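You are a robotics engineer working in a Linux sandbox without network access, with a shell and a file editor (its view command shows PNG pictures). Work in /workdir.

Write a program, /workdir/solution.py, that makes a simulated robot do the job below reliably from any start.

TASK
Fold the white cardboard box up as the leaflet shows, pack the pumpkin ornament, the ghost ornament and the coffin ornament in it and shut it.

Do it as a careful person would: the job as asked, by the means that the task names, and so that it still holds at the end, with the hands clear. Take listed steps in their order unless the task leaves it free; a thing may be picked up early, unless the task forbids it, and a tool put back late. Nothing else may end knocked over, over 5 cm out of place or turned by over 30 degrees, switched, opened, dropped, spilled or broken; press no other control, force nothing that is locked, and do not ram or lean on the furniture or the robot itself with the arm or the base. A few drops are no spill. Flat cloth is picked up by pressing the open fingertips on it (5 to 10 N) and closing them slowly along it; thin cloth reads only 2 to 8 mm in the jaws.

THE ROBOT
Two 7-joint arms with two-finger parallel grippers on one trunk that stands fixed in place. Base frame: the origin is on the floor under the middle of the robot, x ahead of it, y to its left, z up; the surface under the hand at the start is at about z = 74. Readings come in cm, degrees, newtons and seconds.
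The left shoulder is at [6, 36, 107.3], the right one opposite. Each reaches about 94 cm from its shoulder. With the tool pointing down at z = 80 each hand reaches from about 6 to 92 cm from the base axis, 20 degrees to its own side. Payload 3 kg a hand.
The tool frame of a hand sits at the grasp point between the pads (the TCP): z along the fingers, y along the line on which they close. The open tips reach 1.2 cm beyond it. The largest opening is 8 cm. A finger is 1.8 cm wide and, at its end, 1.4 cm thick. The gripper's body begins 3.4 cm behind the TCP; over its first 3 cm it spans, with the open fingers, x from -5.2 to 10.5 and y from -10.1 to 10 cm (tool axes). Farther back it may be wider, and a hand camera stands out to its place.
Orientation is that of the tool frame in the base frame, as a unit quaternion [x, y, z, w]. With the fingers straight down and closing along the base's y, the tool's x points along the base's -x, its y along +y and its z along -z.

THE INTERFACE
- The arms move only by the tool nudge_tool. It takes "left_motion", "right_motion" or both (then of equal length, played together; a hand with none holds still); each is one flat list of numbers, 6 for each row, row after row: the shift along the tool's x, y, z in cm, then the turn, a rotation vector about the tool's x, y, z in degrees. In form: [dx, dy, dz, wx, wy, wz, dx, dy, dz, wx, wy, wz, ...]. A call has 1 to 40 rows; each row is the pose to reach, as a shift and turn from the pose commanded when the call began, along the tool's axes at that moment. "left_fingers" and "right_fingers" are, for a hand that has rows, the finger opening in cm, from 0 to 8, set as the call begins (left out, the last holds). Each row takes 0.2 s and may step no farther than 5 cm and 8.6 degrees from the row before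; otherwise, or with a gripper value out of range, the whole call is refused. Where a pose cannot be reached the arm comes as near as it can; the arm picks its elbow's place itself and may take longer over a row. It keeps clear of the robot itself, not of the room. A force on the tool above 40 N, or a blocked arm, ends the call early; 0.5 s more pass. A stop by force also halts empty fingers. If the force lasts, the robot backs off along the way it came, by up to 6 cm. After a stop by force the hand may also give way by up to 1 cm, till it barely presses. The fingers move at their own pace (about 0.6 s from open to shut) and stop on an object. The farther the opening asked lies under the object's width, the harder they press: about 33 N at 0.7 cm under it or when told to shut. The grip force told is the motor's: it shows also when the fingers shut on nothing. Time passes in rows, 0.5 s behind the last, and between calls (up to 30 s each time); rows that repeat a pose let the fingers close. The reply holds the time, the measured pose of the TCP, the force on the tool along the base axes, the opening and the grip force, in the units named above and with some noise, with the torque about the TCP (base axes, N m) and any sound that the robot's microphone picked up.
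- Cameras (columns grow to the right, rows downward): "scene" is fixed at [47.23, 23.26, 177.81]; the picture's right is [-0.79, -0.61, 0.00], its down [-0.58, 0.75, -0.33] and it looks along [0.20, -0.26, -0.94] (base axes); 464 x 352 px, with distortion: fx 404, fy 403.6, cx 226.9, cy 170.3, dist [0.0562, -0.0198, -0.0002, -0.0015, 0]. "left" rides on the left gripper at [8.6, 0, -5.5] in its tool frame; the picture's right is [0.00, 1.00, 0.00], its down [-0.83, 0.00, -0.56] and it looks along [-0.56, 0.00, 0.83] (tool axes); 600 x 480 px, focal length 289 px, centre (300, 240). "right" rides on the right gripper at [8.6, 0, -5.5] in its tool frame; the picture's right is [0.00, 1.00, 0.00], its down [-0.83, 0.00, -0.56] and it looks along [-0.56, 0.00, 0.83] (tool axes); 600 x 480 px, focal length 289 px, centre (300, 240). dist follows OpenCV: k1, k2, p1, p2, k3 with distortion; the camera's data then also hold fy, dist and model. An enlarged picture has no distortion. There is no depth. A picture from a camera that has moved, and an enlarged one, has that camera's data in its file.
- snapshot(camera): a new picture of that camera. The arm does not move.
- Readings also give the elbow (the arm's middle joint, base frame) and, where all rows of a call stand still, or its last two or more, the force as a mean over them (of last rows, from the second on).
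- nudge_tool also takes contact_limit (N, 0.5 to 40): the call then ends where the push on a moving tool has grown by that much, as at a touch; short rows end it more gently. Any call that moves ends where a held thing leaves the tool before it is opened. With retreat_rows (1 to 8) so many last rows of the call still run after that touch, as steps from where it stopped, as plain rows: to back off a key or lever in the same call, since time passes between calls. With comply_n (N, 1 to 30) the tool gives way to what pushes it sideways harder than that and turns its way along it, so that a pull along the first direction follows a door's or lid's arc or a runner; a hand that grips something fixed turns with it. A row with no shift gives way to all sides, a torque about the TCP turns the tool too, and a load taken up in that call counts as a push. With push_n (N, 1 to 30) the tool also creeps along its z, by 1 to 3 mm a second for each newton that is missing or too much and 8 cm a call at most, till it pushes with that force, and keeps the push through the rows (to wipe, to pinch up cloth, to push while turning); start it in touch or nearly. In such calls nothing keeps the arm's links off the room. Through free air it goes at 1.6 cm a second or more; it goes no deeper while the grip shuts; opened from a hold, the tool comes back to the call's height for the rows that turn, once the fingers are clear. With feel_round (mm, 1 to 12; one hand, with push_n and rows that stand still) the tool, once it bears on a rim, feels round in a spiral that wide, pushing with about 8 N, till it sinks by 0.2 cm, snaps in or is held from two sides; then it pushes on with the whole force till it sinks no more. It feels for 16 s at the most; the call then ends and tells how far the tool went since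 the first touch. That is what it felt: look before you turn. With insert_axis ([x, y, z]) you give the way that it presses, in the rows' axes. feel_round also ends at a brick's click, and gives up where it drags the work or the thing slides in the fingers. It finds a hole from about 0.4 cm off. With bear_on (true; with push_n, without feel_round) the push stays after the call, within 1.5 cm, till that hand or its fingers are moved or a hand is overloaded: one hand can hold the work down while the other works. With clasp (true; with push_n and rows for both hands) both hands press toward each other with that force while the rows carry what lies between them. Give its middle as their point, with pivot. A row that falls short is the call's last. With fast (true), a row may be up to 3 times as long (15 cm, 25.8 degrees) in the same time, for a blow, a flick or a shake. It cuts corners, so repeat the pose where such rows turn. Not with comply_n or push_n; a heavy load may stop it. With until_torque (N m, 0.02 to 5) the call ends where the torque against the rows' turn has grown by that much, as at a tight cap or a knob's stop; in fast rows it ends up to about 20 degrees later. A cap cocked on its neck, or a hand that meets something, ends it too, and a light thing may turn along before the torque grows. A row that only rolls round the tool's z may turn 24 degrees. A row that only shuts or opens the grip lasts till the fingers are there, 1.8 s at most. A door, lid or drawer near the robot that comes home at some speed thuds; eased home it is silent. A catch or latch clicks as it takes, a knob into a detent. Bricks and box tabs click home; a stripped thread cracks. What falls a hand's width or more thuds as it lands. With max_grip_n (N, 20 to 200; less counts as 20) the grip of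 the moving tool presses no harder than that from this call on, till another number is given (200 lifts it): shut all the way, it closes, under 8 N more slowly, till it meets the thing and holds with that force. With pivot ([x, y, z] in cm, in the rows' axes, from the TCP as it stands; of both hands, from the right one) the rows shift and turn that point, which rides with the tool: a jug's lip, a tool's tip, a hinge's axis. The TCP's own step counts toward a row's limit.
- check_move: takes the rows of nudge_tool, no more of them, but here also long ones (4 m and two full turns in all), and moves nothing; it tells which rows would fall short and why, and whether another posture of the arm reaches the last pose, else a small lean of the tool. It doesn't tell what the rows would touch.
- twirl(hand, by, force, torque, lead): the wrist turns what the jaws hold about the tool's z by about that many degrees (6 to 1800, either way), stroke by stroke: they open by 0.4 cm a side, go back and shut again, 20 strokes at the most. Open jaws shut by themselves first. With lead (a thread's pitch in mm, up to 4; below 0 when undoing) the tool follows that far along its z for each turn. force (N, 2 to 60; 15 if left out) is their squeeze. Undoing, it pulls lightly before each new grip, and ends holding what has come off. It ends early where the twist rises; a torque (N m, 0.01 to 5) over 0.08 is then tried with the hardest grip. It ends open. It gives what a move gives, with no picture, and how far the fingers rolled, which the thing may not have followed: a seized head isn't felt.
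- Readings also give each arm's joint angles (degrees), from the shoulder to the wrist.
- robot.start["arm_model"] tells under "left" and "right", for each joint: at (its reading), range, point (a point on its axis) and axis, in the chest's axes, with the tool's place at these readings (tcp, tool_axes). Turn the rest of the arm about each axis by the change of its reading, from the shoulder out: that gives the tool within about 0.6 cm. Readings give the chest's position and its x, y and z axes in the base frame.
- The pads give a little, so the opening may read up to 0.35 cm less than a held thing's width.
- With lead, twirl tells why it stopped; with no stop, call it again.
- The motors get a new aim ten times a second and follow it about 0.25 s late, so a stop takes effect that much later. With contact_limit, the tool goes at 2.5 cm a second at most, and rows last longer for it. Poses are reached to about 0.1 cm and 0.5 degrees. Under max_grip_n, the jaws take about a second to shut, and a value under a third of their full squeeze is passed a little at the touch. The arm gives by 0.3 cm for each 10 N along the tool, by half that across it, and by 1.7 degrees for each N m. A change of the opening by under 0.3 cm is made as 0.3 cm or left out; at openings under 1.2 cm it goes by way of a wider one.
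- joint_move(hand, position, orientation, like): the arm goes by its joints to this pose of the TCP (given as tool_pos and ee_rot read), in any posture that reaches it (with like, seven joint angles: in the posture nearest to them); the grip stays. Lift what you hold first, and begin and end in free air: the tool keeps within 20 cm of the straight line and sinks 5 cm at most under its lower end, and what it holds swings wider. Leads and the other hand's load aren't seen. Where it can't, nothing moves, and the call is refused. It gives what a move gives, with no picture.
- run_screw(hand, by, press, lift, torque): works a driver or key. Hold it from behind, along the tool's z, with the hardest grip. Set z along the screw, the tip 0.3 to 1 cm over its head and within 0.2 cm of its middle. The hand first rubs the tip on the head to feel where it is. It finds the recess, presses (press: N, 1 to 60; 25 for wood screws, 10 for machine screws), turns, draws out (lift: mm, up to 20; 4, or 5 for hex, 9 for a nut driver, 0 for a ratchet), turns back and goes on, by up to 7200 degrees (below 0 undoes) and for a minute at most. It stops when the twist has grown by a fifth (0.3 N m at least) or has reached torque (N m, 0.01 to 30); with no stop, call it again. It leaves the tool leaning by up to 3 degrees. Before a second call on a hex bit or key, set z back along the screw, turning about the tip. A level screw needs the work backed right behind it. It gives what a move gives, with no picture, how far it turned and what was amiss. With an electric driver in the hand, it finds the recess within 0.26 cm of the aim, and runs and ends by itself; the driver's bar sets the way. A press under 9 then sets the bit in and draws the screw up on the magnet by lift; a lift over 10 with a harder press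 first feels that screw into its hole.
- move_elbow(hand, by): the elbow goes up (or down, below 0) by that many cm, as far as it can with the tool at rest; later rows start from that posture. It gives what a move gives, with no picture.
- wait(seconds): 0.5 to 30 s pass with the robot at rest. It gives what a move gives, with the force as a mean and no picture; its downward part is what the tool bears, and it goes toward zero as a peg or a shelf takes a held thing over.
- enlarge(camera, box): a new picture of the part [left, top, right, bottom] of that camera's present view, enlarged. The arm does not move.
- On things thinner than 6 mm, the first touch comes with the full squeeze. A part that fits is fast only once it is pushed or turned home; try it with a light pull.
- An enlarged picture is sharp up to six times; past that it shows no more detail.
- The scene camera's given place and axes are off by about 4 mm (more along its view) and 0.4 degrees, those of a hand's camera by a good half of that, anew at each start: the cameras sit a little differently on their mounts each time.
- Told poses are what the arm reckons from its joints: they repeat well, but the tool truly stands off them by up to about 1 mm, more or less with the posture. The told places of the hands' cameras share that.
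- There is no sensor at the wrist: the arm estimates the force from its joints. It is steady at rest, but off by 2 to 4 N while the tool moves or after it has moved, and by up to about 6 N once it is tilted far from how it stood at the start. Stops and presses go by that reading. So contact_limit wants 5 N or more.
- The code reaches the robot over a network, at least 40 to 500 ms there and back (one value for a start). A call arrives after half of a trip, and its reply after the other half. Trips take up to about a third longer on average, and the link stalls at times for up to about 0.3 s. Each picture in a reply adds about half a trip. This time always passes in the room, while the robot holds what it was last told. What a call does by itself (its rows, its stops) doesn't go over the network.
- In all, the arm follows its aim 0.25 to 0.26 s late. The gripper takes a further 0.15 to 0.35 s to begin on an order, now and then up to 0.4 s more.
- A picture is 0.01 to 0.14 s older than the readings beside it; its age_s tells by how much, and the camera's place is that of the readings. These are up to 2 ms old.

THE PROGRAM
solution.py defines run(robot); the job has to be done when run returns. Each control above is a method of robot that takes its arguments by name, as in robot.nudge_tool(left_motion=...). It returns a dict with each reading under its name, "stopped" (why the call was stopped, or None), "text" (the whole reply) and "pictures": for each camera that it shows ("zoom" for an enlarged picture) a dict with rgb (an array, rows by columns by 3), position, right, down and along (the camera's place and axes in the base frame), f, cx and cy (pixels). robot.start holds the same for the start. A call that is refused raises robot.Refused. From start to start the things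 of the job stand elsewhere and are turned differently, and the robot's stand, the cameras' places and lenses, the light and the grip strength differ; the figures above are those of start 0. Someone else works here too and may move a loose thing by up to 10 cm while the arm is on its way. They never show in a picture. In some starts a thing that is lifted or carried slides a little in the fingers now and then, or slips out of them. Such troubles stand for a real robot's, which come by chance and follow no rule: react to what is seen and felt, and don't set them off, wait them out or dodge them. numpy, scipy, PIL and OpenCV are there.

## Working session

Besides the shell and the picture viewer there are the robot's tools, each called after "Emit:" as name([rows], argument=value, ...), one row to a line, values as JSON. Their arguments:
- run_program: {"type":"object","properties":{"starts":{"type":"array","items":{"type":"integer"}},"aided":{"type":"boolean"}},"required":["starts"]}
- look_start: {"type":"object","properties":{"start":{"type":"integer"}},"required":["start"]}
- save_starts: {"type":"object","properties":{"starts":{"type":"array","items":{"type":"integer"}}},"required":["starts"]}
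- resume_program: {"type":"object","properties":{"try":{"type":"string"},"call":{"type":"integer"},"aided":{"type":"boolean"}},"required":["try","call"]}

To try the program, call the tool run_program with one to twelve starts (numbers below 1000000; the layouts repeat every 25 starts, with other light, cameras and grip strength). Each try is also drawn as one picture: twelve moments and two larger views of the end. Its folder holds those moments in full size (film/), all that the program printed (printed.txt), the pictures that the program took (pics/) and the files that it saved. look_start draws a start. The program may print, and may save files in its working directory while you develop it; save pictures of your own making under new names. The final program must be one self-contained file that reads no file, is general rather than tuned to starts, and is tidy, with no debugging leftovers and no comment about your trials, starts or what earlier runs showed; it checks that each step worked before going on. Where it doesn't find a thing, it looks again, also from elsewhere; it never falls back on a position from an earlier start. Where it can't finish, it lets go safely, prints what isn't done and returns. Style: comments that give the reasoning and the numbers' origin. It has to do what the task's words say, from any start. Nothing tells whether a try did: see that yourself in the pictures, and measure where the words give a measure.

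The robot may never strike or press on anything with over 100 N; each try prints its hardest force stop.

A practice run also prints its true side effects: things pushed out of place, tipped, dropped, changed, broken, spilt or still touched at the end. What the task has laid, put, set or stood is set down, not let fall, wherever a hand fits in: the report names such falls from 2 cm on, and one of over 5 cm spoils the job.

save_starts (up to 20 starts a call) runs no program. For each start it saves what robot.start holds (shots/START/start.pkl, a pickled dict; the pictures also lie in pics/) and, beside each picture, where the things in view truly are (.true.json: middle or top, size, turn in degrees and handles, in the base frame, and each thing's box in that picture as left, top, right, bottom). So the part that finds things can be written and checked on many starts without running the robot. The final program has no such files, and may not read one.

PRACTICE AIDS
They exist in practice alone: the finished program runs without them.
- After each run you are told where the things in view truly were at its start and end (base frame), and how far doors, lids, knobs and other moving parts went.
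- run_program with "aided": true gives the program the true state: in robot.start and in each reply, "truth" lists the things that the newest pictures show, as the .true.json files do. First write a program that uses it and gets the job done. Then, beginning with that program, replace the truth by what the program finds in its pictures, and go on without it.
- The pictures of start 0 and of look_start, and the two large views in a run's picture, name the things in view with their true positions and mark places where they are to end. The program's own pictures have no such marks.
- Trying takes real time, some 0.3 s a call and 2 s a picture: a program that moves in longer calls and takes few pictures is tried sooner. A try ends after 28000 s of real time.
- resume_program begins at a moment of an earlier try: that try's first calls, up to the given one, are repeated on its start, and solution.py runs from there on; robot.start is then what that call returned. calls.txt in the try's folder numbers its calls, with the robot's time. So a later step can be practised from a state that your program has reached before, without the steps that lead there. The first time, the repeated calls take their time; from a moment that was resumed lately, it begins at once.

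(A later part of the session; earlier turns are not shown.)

```bash
cd /workdir && cat src/b_vision.py
```

```text
# --------------------------------------------------------------------- vision

FINGER_ROW = 310  # a hand's own fingers fill its camera's picture from this row down
# Shares of the box's edges that a fit finds in place. Shade and the hands hide up to a third of them.
GOOD_FIT, CLEAR_FIT = 0.55, 0.8


class Picture:
    """A picture with its camera. blockers are (centre, radius) balls around the other arm."""

    def __init__(self, camera, data, mount=np.zeros(6), blockers=()):
        self.camera, self.data, self.mount, self.blockers = camera, data, mount, blockers
        self.rgb = np.asarray(data["rgb"], np.float32)
        # Card is far brighter than the mat in red and than the wood in blue.
        white = cv2.GaussianBlur((self.rgb[..., 0] + 2 * self.rgb[..., 2]) / 3, (0, 0), 0.7)
        self.white = white / np.percentile(white, 97)
        self.log = cv2.GaussianBlur(np.log(self.rgb + 15), (0, 0), 0.7)

    def place(self, mount=None):
        """The camera's position and axes, put right by the error of its mount."""
        mount = self.mount if mount is None else mount
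        axes = np.column_stack([self.data[key] for key in ("right", "down", "along")])
        position = np.asarray(self.data["position"]) + axes @ mount[:3]
        return position, axes @ Rotation.from_rotvec(mount[3:], degrees=True).as_matrix()

    def project(self, points, mount=None):
        position, axes = self.place(mount)
        local = (np.asarray(points) - position) @ axes
        depth = np.maximum(local[..., 2], 0.1)
        x, y = local[..., 0] / depth, local[..., 1] / depth
        if self.data.get("dist") is not None:
            k1, k2, p1, p2, k3 = self.data["dist"]
            r2 = np.minimum(x * x + y * y, 1.0)
            gain = 1 + k1 * r2 + k2 * r2 ** 2 + k3 * r2 ** 3
            x, y = (x * gain + 2 * p1 * x * y + p2 * (r2 + 2 * x * x),
                    y * gain + p1 * (r2 + 2 * y * y) + 2 * p2 * x * y)
        f = self.data["f"]
        # Pixel centres lie at half-integers in the camera's data and at integers in the array.
        return np.stack([self.data["cx"] + f * x, self.data["cy"] + self.data.get("fy", f) * y], -1) - 0.5

    def shows(self, points):
        """Which points are inside the picture and not behind a hand or an arm."""
        pixels = self.project(points)
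        seen = ((pixels > 3) & (pixels < [self.white.shape[1] - 4, FINGER_ROW])).all(axis=-1)
        eye = self.place()[0]
        rays = points - eye
        for centre, radius in self.blockers:
            share = np.clip(rays @ (centre - eye) / (rays * rays).sum(-1), 0, 1)
            seen &= np.linalg.norm(eye + rays * share[..., None] - centre, axis=-1) > radius
        return seen


class Plan:
    """A picture redrawn as seen from straight above; rows run along x and columns along y."""

    def __init__(self, picture, xs, ys, height, scale, tint=1):
        self.corner, self.scale = np.array([xs[0], ys[0]]), scale
        self.x, self.y = np.meshgrid(np.arange(*xs, 1 / scale), np.arange(*ys, 1 / scale), indexing="ij")
        points = np.dstack([self.x, self.y, np.full_like(self.x, height)])
        self.rgb = cv2.remap(picture.rgb, np.float32(picture.project(points)), None, cv2.INTER_LINEAR) / tint
        self.seen, self.eye = picture.shows(points), picture.place()[0]


def card_tint(box, pictures):
    """The colour cast of these pictures of the flat blank, which is white."""
    points = np.array([box.at(u, v, CARD) for u in range(-6, 7, 2) for v in range(-6, 27, 2)])
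    colour = np.median(np.concatenate([
        picture.rgb[tuple(np.int32(picture.project(points)[picture.shows(points)]).T[::-1])]
        for picture in pictures]), axis=0)
    return colour / colour.mean()


def shadow(box, eye, corner, scale, shape, panels=PANELS):
    """Mask of the table that those panels of the box hide from the eye."""
    mask = np.zeros(shape, np.uint8)
    for points in map(box.corners().get, panels):
        flat = points + (points - eye) * ((points[:, 2:] - TABLE) / (eye[2] - points[:, 2:]))
        cv2.fillConvexPoly(mask, np.int32((flat[:, 1::-1] - corner[::-1]) * scale * 16), 1, shift=4)
    return mask


def search_box(pictures, last=None, creases=()):
    """Rough pose of the box: where it is brightest against its surround.

    Without a last pose it looks for the flat blank all over the mat. The panels on the creases
    named may stand at any angle, so they count neither way.
    """
    scale, half = 2, 38  # px per cm, and cm from the base's middle that hold the whole blank
    plans, whites = [Plan(picture, (20, 115), (-50, 70), TABLE, scale) for picture in pictures], []
    for plan in plans:
        red, green, blue = cv2.split(plan.rgb)
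        greenness = np.where(plan.seen & (green > blue), green / (red + 10), 0)
        mat = greenness > np.percentile(greenness[plan.seen], 90)
        white = ramp(blue / np.median(blue[mat]), 1, 2)  # card is more than twice as blue as the mat
        whites.append(np.float32(np.where(plan.seen, white, 0.5)))
    x, y = plans[0].x, plans[0].y
    start, reach, swing = (last, 14, 42) if last else (Box(x.mean(), y.mean(), 0), np.inf, 180)
    matches = []
    for yaw in start.yaw + np.arange(-swing, swing + 1, 3):
        box = start.moved(start.x, start.y, yaw)
        score = np.where(np.hypot(x - start.x, y - start.y) > reach, -np.inf, 0)
        for plan, white in zip(plans, whites):
            frame = plan.eye, start.origin[:2] - half, scale, (2 * half * scale + 1,) * 2
            inside = shadow(box, *frame, apart_from(creases))
            covered = shadow(box, *frame) | shadow(box.folded(dict.fromkeys(creases, 0)), *frame)
            ring = cv2.dilate(inside, np.ones((7, 7), np.uint8)) & (1 - covered)
            score += cv2.filter2D(white, -1, np.float32(inside / inside.sum() - ring / ring.sum()))
        cell = np.unravel_index(score.argmax(), score.shape)
        matches.append((score[cell], x[cell], y[cell], yaw))
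    # Turned end for end the blank covers much the same ground, so its edges decide.
    best = max(matches)
    rival = max(match for match in matches if abs(wrapped(match[3] - best[3])) > 20)
    return best_fit(fit_box(start.moved(*match[1:]), pictures, apart_from(creases), reach=1.5)
                    for match in (best, rival))


def free_strip(pictures, box):
    """The y range in which the mat is bare, or under the blank, all across the working depth."""
    scale, free = 4, False
    for picture in pictures:
        plan = Plan(picture, (54, 76), (-50, 60), TABLE, scale, card_tint(box, [picture]))
        under = shadow(box, plan.eye, plan.corner, scale, plan.x.shape)
        red, green, blue = cv2.split(cv2.GaussianBlur(plan.rgb, (0, 0), 0.7))
        mat = plan.seen & (green > 1.2 * red) & (green > blue)  # green/red is about 1.43 on it and 0.8 on wood
        free = free | mat | (cv2.dilate(under, np.ones((7, 7), np.uint8)) > 0)
    # Crumbs and the mat's grid lines are under 1 cm across.
    free = ~ndimage.binary_opening(~free, np.ones((scale, scale)))
    labels, _ = ndimage.label(free.all(axis=0))
    ys = plan.y[0][labels == np.bincount(labels[labels > 0]).argmax()]
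    return ys[0], ys[-1]


def rim_samples():
    """Points every half cm round each panel, with the outward direction and whether the edge is cut."""
    names, points, outward = [], [], []
    for name, (*_, outline) in PANELS.items():
        for a, b in zip(outline, np.roll(outline, -1, axis=0)):
            count = int(np.linalg.norm(b - a) / 0.5)
            for share in np.linspace(0, 1, count + 1)[1:-1]:
                names.append(name)
                points.append([*(a + (b - a) * share), 0])
                outward.append(np.cross(unit([*(b - a), 0]), UP))
    points, outward = np.array(points), np.array(outward)
    joined = [within(panel[3], points + 0.05 * outward) for panel in PANELS.values()]
    # The folded wall's top, lit from above between two shaded faces, shows like a cut strip.
    top = np.array(names) == "wall top"
    points[top] += outward[top] * CARD / 2
    return np.array(names), points, outward, ~np.any(joined, axis=0) | top


RIM_NAME, RIM_POINT, RIM_OUTWARD, RIM_CUT = rim_samples()
RIM_PANEL = np.array([list(PANELS).index(name) for name in RIM_NAME])


def placed(frames, panel, points):
    """Points of the flat blank, each on the panel with that index, in the base frame."""
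    matrices, offsets = (np.array(part) for part in zip(*(frames[name] for name in PANELS)))
    return np.einsum("nij,nj->ni", matrices[panel], points) + offsets[panel]


def first_hit(frames, eye, points):
    """How far beyond each point its ray from the eye first meets card; negative if before it."""
    nearest = np.full(len(points), np.inf)
    for name, (matrix, offset) in frames.items():
        start, rays = (eye - offset) @ matrix, (points - eye) @ matrix
        for face in (0, CARD):
            share = (face - start[2]) / np.where(np.abs(rays[:, 2]) < 1e-6, 1e-6, rays[:, 2])
            hit = (share > 0) & within(PANELS[name][3], start + rays * share[:, None])
            nearest = np.where(hit, np.minimum(nearest, share), nearest)
    return (nearest - 1) * np.linalg.norm(points - eye, axis=1)


def edge_axes(picture, rim, along):
    """Pixels of points on an edge, and the directions across and along the edge there."""
    pixels = picture.project(rim)
    tangent = picture.project(along) - pixels
    tangent /= np.linalg.norm(tangent, axis=1, keepdims=True) + 1e-9
    return pixels, tangent[:, ::-1] * [1, -1], tangent


def cross_sections(pixels, normal, tangent, offsets):
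    """Spots at those offsets across each edge. Three side by side even out the pattern of the flutes."""
    return (pixels[:, None, None] + normal[:, None, None] * offsets[:, None, None]
            + tangent[:, None, None] * np.array([-1.5, 0, 1.5])[:, None])


class Edges:
    """The places in a picture at which a white face of the box should give way to something darker.

    That is so at each cut edge, whose flutes are dark, and at a crease with the table behind it.
    """

    def __init__(self, box, picture, panels=PANELS):
        frames, eye = box.frames(), picture.place()[0]
        pick = np.isin(RIM_NAME, list(panels))
        panel, local, outward = RIM_PANEL[pick], RIM_POINT[pick].copy(), RIM_OUTWARD[pick]
        rim = placed(frames, panel, local)
        facing = ((placed(frames, panel, local + UP) - rim) * (eye - rim)).sum(1)
        local[:, 2] = CARD * (facing > 0)
        rim, along, inner, outer = (placed(frames, panel, local + shift) for shift in (
            0, 0.1 * np.cross(UP, outward), -0.6 * outward, 0.55 * outward))
        pixels, normal, tangent = edge_axes(picture, rim, along)
        width = ((pixels - picture.project(inner)) * normal).sum(1)
        normal *= np.sign(width)[:, None]
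        beyond = first_hit(frames, eye, outer)
        use = (picture.shows(rim) & (np.abs(width) > 0.8)       # not seen edge-on
               & (first_hit(frames, eye, rim) > -0.3) & (first_hit(frames, eye, inner) > -0.3)
               & np.where(RIM_CUT[pick], beyond > 0.5, np.isinf(beyond)))  # no slit to a neighbour
        self.picture, self.panel, self.local = picture, panel[use], local[use]
        self.pixels, self.normal, self.tangent = pixels[use], normal[use], tangent[use]

    def drops(self, offsets):
        """The fall in whiteness per px at these offsets along each normal."""
        def profile(shift):
            spots = cross_sections(self.pixels, self.normal, self.tangent, offsets + shift)
            return ndimage.map_coordinates(self.picture.white, [spots[..., 1], spots[..., 0]],
                                           order=1, mode="nearest").mean(-1)
        return profile(-0.5) - profile(0.5)

    def find(self, reach):
        """Look for each edge within reach px; sets found (px) and weight (0 where there is none)."""
        offsets = np.arange(-reach, reach + 0.1, 0.25)
        drops = np.maximum(self.drops(offsets), 0)
        peak = (drops * (1 - 0.4 * np.abs(offsets) / reach)).argmax(axis=1)
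        near = drops ** 2 * (np.abs(offsets - offsets[peak, None]) < 1.3) + 1e-12
        self.found = self.pixels + self.normal * (near @ offsets / near.sum(1))[:, None]
        # Card against the mat falls by about 0.2 a px, grain and print by under 0.02.
        self.weight = np.clip((drops[np.arange(len(peak)), peak] - 0.02) / 0.06, 0, 1)

    def misses(self, frames, mount):
        pixels = self.picture.project(placed(frames, self.panel, self.local), mount)
        return ((self.found - pixels) * self.normal).sum(1)


def fit_box(box, pictures, panels=PANELS, calibrate=False, reach=0.9):
    """Fit the box's pose and its bent creases to those panels' edges, first sought within reach cm.

    With calibrate, the errors of the cameras' mounts are fitted too and left in the pictures.
    Gives the box and the share of its edges that were found in place, 0 if they don't fix the pose.
    """
    creases = [name for name in panels if box.angles.get(name) and not (box.locked and name in TRAY)]
    cameras = sorted({picture.camera for picture in pictures}) if calibrate else []
    # Pose, swelling of bright areas by blur (px), creases, mounts: first guess and how far it may be off.
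    guess = np.array([box.x, box.y, box.yaw, 0] + [box.angles.get(name, 0) for name in creases]
                     + [0] * 6 * len(cameras), float)
    spread = np.array([5, 5, 10, 0.3] + [5] * len(creases) + [0.25] * 6 * len(cameras))

    def unpack(values):
        mounts = dict(zip(cameras, values[4 + len(creases):].reshape(-1, 6)))
        return box.moved(*values[:3]).folded(dict(zip(creases, values[4:]))), mounts

    def misses(values):
        trial, mounts = unpack(values)
        frames = trial.frames()
        return np.concatenate([edges.misses(frames, mounts.get(edges.picture.camera))
                               for edges in views]) - values[3]

    values = guess.copy()
    for stage in (1, 0.5, 0.25, 0):
        trial, mounts = unpack(values)
        views, widest = [], 0
        for picture in pictures:
            picture.mount = mounts.get(picture.camera, picture.mount)
            views.append(Edges(trial, picture, panels))
            distance = np.linalg.norm(picture.place()[0] - box.origin)
            pixels = max(2.5, stage * reach * picture.data["f"] / distance)
            views[-1].find(pixels)
            widest = max(widest, pixels)
        weight = np.concatenate([edges.weight for edges in views])
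        if weight.sum() < 20:
            return box, 0.0
        for scale in (widest / 2, widest / 5):  # px; misses beyond this count less and less
            trust = np.sqrt(weight / (1 + (misses(values) / scale) ** 2) ** 2)
            result = least_squares(lambda x: np.r_[trust * misses(x), (x - guess) / spread], values,
                                   method="lm", max_nfev=8 * len(values))
            values = result.x
    trial, mounts = unpack(values)
    for picture in pictures:
        picture.mount = mounts.get(picture.camera, picture.mount)
    doubt = np.sqrt(np.diag(np.linalg.inv(result.jac.T @ result.jac)))
    share = np.mean((weight > 0.15) & (np.abs(misses(values)) < 1.5))
    return trial, share if doubt[:2].max() < 0.3 else 0.0


def best_fit(fits):
    return max(fits, key=lambda fit: fit[1])[0]


def locate(box, pictures, panels=PANELS):
    """The fit from that pose or, unless it is clearly right, the best from eight poses round it."""
    best, share = fit_box(box, pictures, panels)
    for angle in range(0, 360, 45):
        if share > CLEAR_FIT:
            break
        other = fit_box(box.moved(box.x + 1.5 * cosd(angle), box.y + 1.5 * sind(angle), box.yaw), pictures, panels)
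        if other[1] > share + 0.05:
            best, share = other
    return best, share


def edge_support(box, pictures, name):
    """How well the edges of one panel, and of those on it, show where the box has them.

    A face may be in shade or seen edge-on, so any sharp change of colour counts as an edge.
    """
    family, frames = hanging_on([name]), box.frames()
    sharp = RIM_CUT & ((RIM_NAME != "wall top") | (box.angles.get("wall top", 0) > 45))
    for child in family[1:]:
        _, point, (x, y), _ = PANELS[child]
        if box.angles.get(child, 0) > 45:
            sharp |= (RIM_NAME == child) & (np.abs((RIM_POINT[:, :2] - point) @ [y, -x]) < 0.01)
    pick = sharp & np.isin(RIM_NAME, family)
    rim, along = (placed(frames, RIM_PANEL[pick], RIM_POINT[pick] + UP * CARD / 2 + shift)
                  for shift in (0, 0.1 * np.cross(UP, RIM_OUTWARD[pick])))
    total = 0
    for picture in pictures:
        spots = cross_sections(*edge_axes(picture, rim, along), np.arange(-3, 4))
        profile = cv2.remap(picture.log, np.float32(spots.reshape(len(rim), -1, 2)), None, cv2.INTER_LINEAR)
        change = np.abs(np.diff(profile.reshape(*spots.shape[:3], 3).mean(2), axis=1)).max(axis=(1, 2))
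        seen = picture.shows(rim) & (first_hit(frames, picture.place()[0], rim) > -0.5)
        # Grain and flutes change by under 4 % a px, edges by 20. A missing edge speaks against the box.
        total += ((ramp(change, 0.04, 0.2) - 0.3) * seen).sum()
    return total


def scan_crease(box, pictures, name):
    """The box with one crease at the angle that shows best; as it is, if that shows half as well."""
    shapes = [box] + [box.folded(shape) for shape in FRONT_SHAPES.values() if name == "front wall"]
    trials = [shape.folded({name: angle}) for shape in shapes for angle in range(0, 100, 3)]  # none stays bent further
    supports = [edge_support(trial, pictures, name) for trial in trials]
    enough = max(supports) - abs(max(supports)) / 2 - 1
    return box if edge_support(box, pictures, name) > enough else trials[np.argmax(supports)]


def refit(box, pictures, creases):
    """Like locate, but those creases may stand at any angle."""
    if creases:
        rough, share = locate(box, pictures, apart_from(creases))
        box = rough if share > GOOD_FIT else box
    for crease in creases:
        box = scan_crease(box, pictures, crease)
    return locate(box, pictures)


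# Outline, marks on the face and the best grip's place along the length, from rectified close-ups.
Ornament = namedtuple("Ornament", "outline marks grip width")
ORNAMENTS = {
    "ghost": Ornament(both_halves([(2.07, -2.55), (1.85, 0.9), (1.5, 1.9), (0.6, 2.6)]),
                      [(-0.53, 1.0), (0.53, 1.0), (0, -0.25)], 0.0, 4.1),
    "coffin": Ornament(both_halves([(1.07, -2.7), (1.88, 1.0), (1.05, 2.7)]),
                       [(-0.75, 0.5), (0, 0.5), (0.7, 0.6)], 0.5, 3.8),
    "pumpkin": Ornament(both_halves([(1.15, -2.45), (2.1, -1.7), (2.55, -0.6), (2.35, 0.4), (1.6, 1.2),
                                     (0.45, 1.55), (0.3, 2.3)]),
                        [(-0.75, 0.2), (0.75, 0.2), (-0.7, -1.2), (0.7, -1.2)], -0.5, 5.1),
}
ORNAMENT_TOP = TABLE + 2.3  # 1.8 thick; halfway between lying on the mat and on the 0.9 board


def likeness(name, plan):
    """0 to 1 for each spot: how much it has that ornament's colour. Ratios don't mind the light."""
    red, green, blue = cv2.split(plan.rgb + 1)
    if name == "coffin":  # blue/green is about 1.8 and red/green 1.6
        return np.float32(ramp(blue / green, 1.2, 1.45) * ramp(red / green, 1.1, 1.3) * plan.seen)
    if name == "pumpkin":  # green/red is about 0.5, and over 0.7 on wood
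        like, light = ramp(green / red, 0.68, 0.58) * ramp(blue / green, 0.9, 0.7), red
    else:  # blue/red is over 0.85, and under 0.7 on wood; green/red is over 1.4 on the mat
        like, light = ramp(blue / red, 0.7, 0.82) * ramp(green / red, 1.3, 1.18), blue
    # Their marks and shaded sides have much the same hue, but are far darker than the face.
    brightest = ndimage.maximum_filter(light * (like > 0.5), int(1.5 * plan.scale)) + 1
    return np.float32(like * ramp(light / brightest, 0.6, 0.85) * plan.seen)


Patch = namedtuple("Patch", "middle across width mask")


def find_patch(name, plan, box, near):
    """The nearest patch of that ornament's colour and size, whichever way up it is; None if there is none."""
    like = ndimage.binary_fill_holes(likeness(name, plan) > 0.5)
    labels, count = ndimage.label(ndimage.binary_opening(like, np.ones((plan.scale // 2,) * 2)))
    patches = []
    for label in range(1, count + 1):
        mask = labels == label
        centre, sides, angle = cv2.minAreaRect(np.float32(np.c_[plan.x[mask], plan.y[mask]]))
        middle, angle = np.r_[centre, ORNAMENT_TOP], angle + 90 * (sides[0] > sides[1])
        on_card = np.isfinite(first_hit(box.frames(), plan.eye, middle[None]))[0]
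        if min(sides) > 1 and 3 < max(sides) < 8 and not (on_card and name == "ghost"):  # it is as white as card
            patches.append(Patch(middle, np.array([cosd(angle), sind(angle), 0]), min(sides), mask))
    return min(patches, key=lambda patch: np.linalg.norm(patch.middle - near), default=None)


def match_ornament(name, plan, patch=None):
    """Best (score, middle, direction of its head); given a patch, by its outline alone.

    The score is 0.65 to 0.9 where colour, outline and face agree, and under 0.4 for the colour alone.
    """
    ornament, half = ORNAMENTS[name], int(4 * plan.scale)
    like, face = (np.float32(patch.mask), 0) if patch else (likeness(name, plan), 0.5)
    best = (-np.inf,)
    for angle in range(0, 360, 4):
        head, across = np.array([cosd(angle), sind(angle)]), np.array([sind(angle), -cosd(angle)])

        def pixels(points):  # in sixteenths, column first
            return np.int32((np.array(points) @ [across, head] * plan.scale + half)[:, ::-1] * 16)

        body, marks = np.zeros((2, 2 * half + 1, 2 * half + 1), np.uint8)
        cv2.fillPoly(body, [pixels(ornament.outline)], 1, shift=4)
        for mark in pixels(ornament.marks):
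            cv2.circle(marks, tuple(map(int, mark)), int(0.2 * plan.scale * 16), 1, -1, shift=4)
        ring = cv2.dilate(body, np.ones((plan.scale + 1,) * 2, np.uint8)) - body
        body -= marks
        score = cv2.filter2D(like, -1, np.float32(body / body.sum() - face * marks / marks.sum()
                                                  - ring / ring.sum() / 2), borderType=cv2.BORDER_CONSTANT)
        # A thing that is cut off by the picture's edge would seem to have an outline there.
        score[ndimage.minimum_filter(plan.seen, 6 * plan.scale, mode="constant") == 0] = 0
        cell = np.unravel_index(score.argmax(), score.shape)
        if score[cell] > best[0]:
            best = score[cell], np.array([plan.x[cell], plan.y[cell], ORNAMENT_TOP]), np.r_[head, 0]
    return best
```

```bash
cd /workdir && cat src/c_motion.py src/d_look.py
```

```text
# --------------------------------------------------------------------- motion

# The hand in its tool frame, from the robot's description and from touching the table.
TIP = 1.18       # the fingertips end this far beyond the tool's point
THICK = 1.38     # a fingertip, along the closing line
HALF_WIDE = 0.9  # half a fingertip, across that line
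PALM = -3.4
CAMERA = np.array([8.6, 0, -5.5])
STIFFNESS = 33   # N for each cm by which a hand stays behind its aim
SHOULDER = {"left": np.array([6, 36, 0]), "right": np.array([6, -36, 0])}  # seen from above
CLEAR = TABLE + 16  # at this height the tool's point passes over everything on the mat


class Pose(namedtuple("Pose", "place axes")):
    def shifted(self, shift):
        return Pose(self.place + shift, self.axes)

    def up(self, rise):
        return self.shifted(UP * rise)

    def at_least(self, height):
        return self.up(max(0, height - self.place[2]))

    def turned(self, centre, axis, angle):
        matrix = turn(axis, angle)
        return Pose(centre + matrix @ (self.place - centre), matrix @ self.axes)


def tool_axes(fingers, camera):
    """The tool's axes from where its fingers point and on which side its camera is."""
    z = unit(fingers)
    x = unit(camera - z * (camera @ z))
    return np.column_stack([x, np.cross(z, x), z])


def leaning(lean, toward, camera_on_top=True):
    """Axes of a hand that leans that way and closes across it."""
    camera = UP * sind(lean) - toward * cosd(lean)
    return tool_axes(-toward * sind(lean) - UP * cosd(lean), camera if camera_on_top else -camera)


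def upright(heading):
    """Axes of a hand that points down, its camera turned that far from the robot's side."""
    return tool_axes(-UP, -np.array([cosd(heading), sind(heading), 0]))


def heading_of(axes):
    return np.degrees(np.arctan2(-axes[1, 0], -axes[0, 0]))


def tip_corners(axes, opening=0):
    """The corners of the fingers' ends, from the tool's point."""
    return np.array([[x, side * (opening / 2 + y), TIP] for x in (-HALF_WIDE, HALF_WIDE)
                     for side in (-1, 1) for y in (0, THICK)]) @ axes.T


def resting(axes, point, opening=0):
    """The pose in which the fingertips' lowest edge has its middle on the point."""
    corners = tip_corners(axes, opening)
    return Pose(point - corners[corners[:, 2] < corners[:, 2].min() + 0.02].mean(0), axes)


def part_at(axes, part, point):
    """The pose that puts a part of the hand, given in the tool frame, on the point."""
    return Pose(point - axes @ part, axes)


def against(axes, crease, flat, angle, radius):
    """Shut fingers against the outer face of a panel, which lay along flat and stands at angle."""
    along, outward = flat * cosd(angle) + UP * sind(angle), flat * sind(angle) - UP * cosd(angle)
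    corners = tip_corners(axes)
    gaps = corners @ outward
    weights = np.exp((gaps.min() - gaps) / 0.12)  # so the touch passes smoothly from corner to corner
    touch = weights @ corners / weights.sum()
    touch += outward * (gaps.min() - touch @ outward)
    return Pose(crease + along * radius + outward * CARD / 2 - touch, axes)


def between(start, way, step, swing):
    """Poses from start through the way, at most step cm and swing degrees apart."""
    rows = []
    for end in way:
        spin = Rotation.from_matrix(start.axes.T @ end.axes).as_rotvec()
        size = max(np.linalg.norm(end.place - start.place) / step, np.degrees(np.linalg.norm(spin)) / swing)
        rows += [Pose(start.place + (end.place - start.place) * share,
                      start.axes @ Rotation.from_rotvec(spin * share).as_matrix())
                 for share in steps(0, 1, 1 / max(1, size - 1e-6))]
        start = end
    return rows


class Arms:
    """Moves the hands through poses in the base frame.

    The robot takes rows relative to the pose it was last told, so that aim is kept here. A hand
    presses by being aimed into the work, and how far it lags behind tells the force more finely
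    than the force reading does.
    """

    def __init__(self, robot):
        self.robot, self.reading = robot, robot.start
        self.aim = {hand: self.pose(hand) for hand in HANDS}
        self.clicks = 0

    def pose(self, hand):
        return Pose(np.array(self.reading[f"{hand}_tool_pos"], float),
                    Rotation.from_quat(self.reading[f"{hand}_ee_rot"]).as_matrix())

    def lag(self, hand):
        return self.pose(hand).place - self.aim[hand].place

    def opening(self, hand):
        return self.reading[f"{hand}_grip_width"]

    def wait(self, seconds):
        self.reading = self.robot.wait(seconds=seconds)

    def motion(self, hand, rows):
        place, axes = self.aim[hand]
        return {f"{hand}_motion": [round(float(number), 4) for row in rows for number in (
            *axes.T @ (row.place - place), *Rotation.from_matrix(axes.T @ row.axes).as_rotvec(degrees=True))]}

    def reaches(self, hand, way):
        return "every row is in reach" in self.robot.check_move(**self.motion(hand, way))["text"]

    def move(self, hand, *way, fingers=None, step=3.5, swing=8, hold=0, **options):
        """Go through the poses, step cm in each 0.2 s row, and stay for hold rows."""
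        rows = between(self.aim[hand], way or [self.aim[hand]], step, swing)
        rows += rows[-1:] * hold
        if fingers is not None:
            options[f"{hand}_fingers"] = fingers
        while rows:
            batch, rows = rows[:40], rows[40:]
            self.reading = self.robot.nudge_tool(**self.motion(hand, batch), **options)
            options.pop(f"{hand}_fingers", None)
            text, stopped = self.reading["text"], self.reading["stopped"]
            self.clicks += sum(line.count("click") for line in text.splitlines() if line.startswith("heard"))
            if stopped:  # a stop leaves both hands aimed where they are
                self.aim = {each: self.pose(each) for each in HANDS}
                raise (Dropped if "held thing" in stopped else Trouble)(stopped)
            if "out of reach" in text:
                self.aim[hand] = self.pose(hand)
                raise Trouble(f"the {hand} hand fell short of a pose")
            self.aim[hand] = batch[-1]

    def work(self, hand, *way, **options):
        """A move with card between the fingers; card that gives is taken for a dropped thing."""
        way = way or [self.aim[hand]]
        for _ in range(3):
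            try:
                return self.move(hand, *way, **options)
            except Dropped:
                way = way[-1:]
        raise Trouble("the card keeps slipping from the fingers")

    def fly(self, hand, pose, fingers=None, height=CLEAR):
        """Up, across and down to a pose in free air."""
        start, end = self.aim[hand].at_least(height), pose.at_least(height)
        if start.place[2] > self.aim[hand].place[2]:
            self.move(hand, start)
        headings = heading_of(start.axes), heading_of(end.axes)
        # The wrist can't swing the camera round by the far side.
        by_way = [Pose((start.place + end.place) / 2, upright(np.mean(headings)))] * int(np.ptp(headings) > 100)
        self.move(hand, *by_way, end, fingers=fingers)
        if end.place[2] > pose.place[2]:
            self.move(hand, pose, step=1.3)  # slow enough for the force stop to act in time

    def park(self, hand):
        """Beside the table, out of the scene camera's way. A joint move also makes the aim exact."""
        pose = Pose(SHOULDER[hand] * [1, 1.15, 1] + [32, 0, TABLE + 26], upright(0))
        self.move(hand, self.aim[hand].at_least(CLEAR))
        self.move(hand, Pose(pose.place, self.aim[hand].axes))
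        self.fly(hand, pose)
        self.reading = self.robot.joint_move(
            hand=hand, position=pose.place.tolist(), orientation=Rotation.from_matrix(pose.axes).as_quat().tolist(),
            like=self.robot.start[f"{hand}_joint angles"])

    def raise_elbow(self, hand):
        """An elbow that has drifted inward would bring the wrist down on the other arm."""
        self.reading = self.robot.move_elbow(hand=hand, by=10)

    def feel(self, hand, pose, depth):
        """Sink from the pose, 10 N at a time, till the hand rests on something. Gives its height."""
        self.move(hand, pose, step=0.5, hold=1)
        idle = self.lag(hand)[2]
        for sunk in steps(0, depth, 0.3):
            self.move(hand, pose.up(-sunk), step=0.2, hold=1)
            if self.lag(hand)[2] - idle > 0.13:
                return self.pose(hand).place[2]
        raise Trouble(f"the {hand} hand felt nothing where it should have touched")

    def press(self, hand, pose, force, touching=False):
        """Press down on what lies at the pose with about that force, and stay so."""
        self.work(hand, pose.up(0 if touching else 0.4), step=0.4, hold=2)
        idle = 0 if touching else self.reading[f"{hand}_force"][2]
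        # A loaded arm gives outward by 0.015 cm for each N, so the aim is drawn in by as much.
        inward = unit((SHOULDER[hand] - pose.place) * [1, 1, 0]) * 0.015
        depth, expected = 0.25, 5
        for _ in range(6):
            self.work(hand, pose.up(-depth).shifted(inward * expected), step=0.2, hold=3)
            felt = self.reading[f"{hand}_force"][2] - idle
            if felt > force - 3:
                return
            deeper = min(0.7, (force - felt) / STIFFNESS)
            depth, expected = depth + deeper, min(force, felt + 28 * deeper)
        if felt < force / 2:
            raise Trouble(f"the {hand} hand found nothing to press on")

    def release(self, hand):
        """End a press and rise clear."""
        here = Pose(self.pose(hand).place, self.aim[hand].axes)
        self.work(hand, here.up(0.2), here.up(1.5), step=0.4)


# -------------------------------------------------------------------- looking

# The middle of the part of a hand's picture that its fingers leave free, in the tool frame.
SIGHT = np.array([-sind(17.6), 0, cosd(17.6)])
HAND_BALLS = [((0, 0, -1), 3), ((0, -6.5, -7), 5), ((0, 0, -7), 6), ((0, 6.5, -7), 5), (CAMERA, 3),
              ((0, 0, -14), 6)]
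WRIST = np.array([0, 0, -21])


def toward_shoulder(hand, place, line):
    """Axes of an upright hand with its camera along the line, on the side the wrist manages best."""
    return tool_axes(-UP, line if line @ (SHOULDER[hand] - place) > 0 else -line)


def overhead(hand, target, height, spin=0):
    """An upright hand that looks at the target, drawn in to a reach that is easy at that height."""
    out = (target - SHOULDER[hand]) * [1, 1, 0]
    place = SHOULDER[hand] + out * min(1, 66 / np.linalg.norm(out)) + UP * (TABLE + height)
    return Pose(place, upright(np.degrees(np.arctan2(out[1], out[0])) + spin))


class Lookout(Arms):
    """Keeps track of where the box is and how far it is folded."""

    def __init__(self, robot):
        super().__init__(robot)
        self.box = None
        self.mounts = dict.fromkeys(HANDS, np.zeros(6))
        self.spins = cycle((0, 12, -12))  # so that a second search sees the mat a little differently
        self.strip = self.tint = None

    def angle(self, crease):
        return self.box.angles.get(crease, 0)

    def picture(self, camera):
        self.wait(0.5)  # a picture is a little older than its readings, so the hand must be at rest
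        data = self.robot.snapshot(camera=camera)["pictures"][camera]
        blockers = []
        for hand in set(HANDS) - {camera}:
            place, axes = self.pose(hand)
            blockers += [(place + axes @ centre, radius) for centre, radius in HAND_BALLS]
            blockers += [(centre, 9) for centre in np.linspace(place + axes @ WRIST, self.reading[f"{hand}_elbow"], 6)]
        return Picture(camera, data, self.mounts[camera], blockers)

    def measure(self, pictures, creases=()):
        """Bring the box up to date. The creases named may stand at any angle, the others as before."""
        box, share = refit(self.box, pictures, creases)
        for shape in (*FRONT_SHAPES.values(), *BACK_SHAPES.values()):
            if share < CLEAR_FIT and set(shape) <= set(creases):  # a whole end may have sprung to another shape
                other = refit(self.box.folded(shape), pictures, creases)
                if other[1] > share + 0.1:
                    box, share = other
        if share < GOOD_FIT:
            raise Trouble("the box is not where it should be")
        self.box = box

    def survey(self):
        """Each hand's half of the mat from high up; the scene camera may stand behind an arm."""
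        for hand in HANDS:
            self.park(hand)
        spin, pictures = next(self.spins), []
        for hand in HANDS:
            self.fly(hand, Pose(SHOULDER[hand] * [0, 0.55, 0] + [56, 0, TABLE + 33], upright(spin)))
            pictures.append(self.picture(hand))
            self.park(hand)
        return pictures

    def find_box(self, creases=()):
        """From high up roughly, then from close by exactly."""
        first, last, sure = self.strip is None, self.box, apart_from(creases)
        overview = self.survey()
        self.box = rough = search_box(overview, None if first else last, creases)
        # The first time, the flat blank also serves to find how each camera sits on its mount,
        # which takes views from several heights and sides.
        pictures = []
        for hand in HANDS:
            target = self.box.at(0, 17 if hand == self.box.back else -4, 0)
            for height, spin in ((27, 0), (17, 65), (21, -65)) if first else ((24, 0),):
                self.fly(hand, overhead(hand, target, height, spin))
                pictures.append(self.picture(hand))
            self.park(hand)
        if first:
            pictures += overview
            for reach in (1.5, 0.9):
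                self.box = fit_box(self.box, pictures, calibrate=True, reach=reach)[0]
        else:  # from afar a flat panel can pass for the end of the box, so more starts are tried
            starts = [last] + [rough.moved(*rough.at(0, v, 0)[:2], rough.yaw) for v in (0, -3, 3)]
            self.box = best_fit(locate(start, pictures, sure) for start in starts)
        self.measure(pictures, creases)
        if first:
            self.mounts = {picture.camera: picture.mount for picture in pictures}
            self.tint = card_tint(self.box, [picture for picture in pictures if picture.camera == "right"])
            self.strip = free_strip(overview, self.box)

    def outward(self, hand):
        return self.box.v if hand == self.box.back else -self.box.v

    def station(self, hand, axes=None, fingers=None, out=17):
        """To the hand's own end of the box. Only there is it far enough from the other to turn."""
        place = self.box.origin + self.outward(hand) * out + UP * 20.5
        self.move(hand, self.aim[hand].at_least(TABLE + 9), Pose(place, self.aim[hand].axes))
        if axes is not None:
            self.fly(hand, Pose(place, axes), fingers)

    def view(self, hand, out=17):
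        """Leaning like this, the camera sees the table from 3 cm behind the hand to 28 cm ahead."""
        self.station(hand, leaning(33, self.outward(hand)), out=out)
        return [self.picture(hand)]

    def look(self, hand, *creases, out=17):
        self.measure(self.view(hand, out), creases)

    def look_down(self, hand, *creases, u=0):
        """A look that is in reach however the box lies."""
        self.fly(hand, overhead(hand, self.box.at(u, 0, 0) + self.outward(hand) * 7, 22))
        self.measure([self.picture(hand)], creases)

    def plan_round(self, place, span, scale):
        ranges = [(middle - span, middle + span) for middle in place[:2]]
        return Plan(self.picture("right"), *ranges, ORNAMENT_TOP, scale, self.tint)

    def wide_view(self, place):
        self.fly("right", overhead("right", place - [6, 0, 0], 27))  # the camera sees most ahead of the hand
        return self.plan_round(place, 22, 6)

    def close_view(self, place, line):
        """Nearly straight down, so that no wall hides what lies there."""
        pose = part_at(toward_shoulder("right", place, line), CAMERA + SIGHT * 18, place)
        out = (pose.place - SHOULDER["right"]) * [1, 1, 0]
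        self.fly("right", pose.shifted(-unit(out) * max(0, np.linalg.norm(out) - 79)))
        return self.plan_round(place, 8, 10)

    def inspect(self, name, place, line):
        """The ornament's middle and the way its head points; None unless it lies there face up."""
        score, middle, head = match_ornament(name, self.close_view(place, line))
        return (middle, head) if score > 0.55 else None

    def find_ornament(self, name):
        """Like inspect, but wherever it lies; the right hand is then just above it."""
        beside = np.array([68, self.strip[0] - 7, TABLE])  # what bounds the free strip there is the board
        for place in (beside, beside + [10, 0, 0], self.box.at(0, 0, 0), self.box.at(0, -20 * self.box.lid_side, 0),
                      beside - [0, 14, 0], beside - [12, 0, 0]):
            score, middle, head = match_ornament(name, self.wide_view(place))
            found = score > 0.45 and self.inspect(name, middle, head)
            if found:
                return found
        return None

    def find_fallen(self, name, near):
        """The patch of an ornament that has tumbled away from that place, and the close view that shows it."""
        for shift in ([0, 0, 0], [10, 0, 0], [-10, 0, 0]):
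            patch = find_patch(name, self.wide_view(near + shift), self.box, near)
            if patch and np.linalg.norm(patch.middle - near) < 20:  # further off lie other things of its colour
                plan = self.close_view(patch.middle, np.cross(patch.across, UP))
                patch = find_patch(name, plan, self.box, patch.middle)
                if patch:
                    return patch, plan
        raise Trouble(f"the {name} fell and is nowhere to be seen")
```

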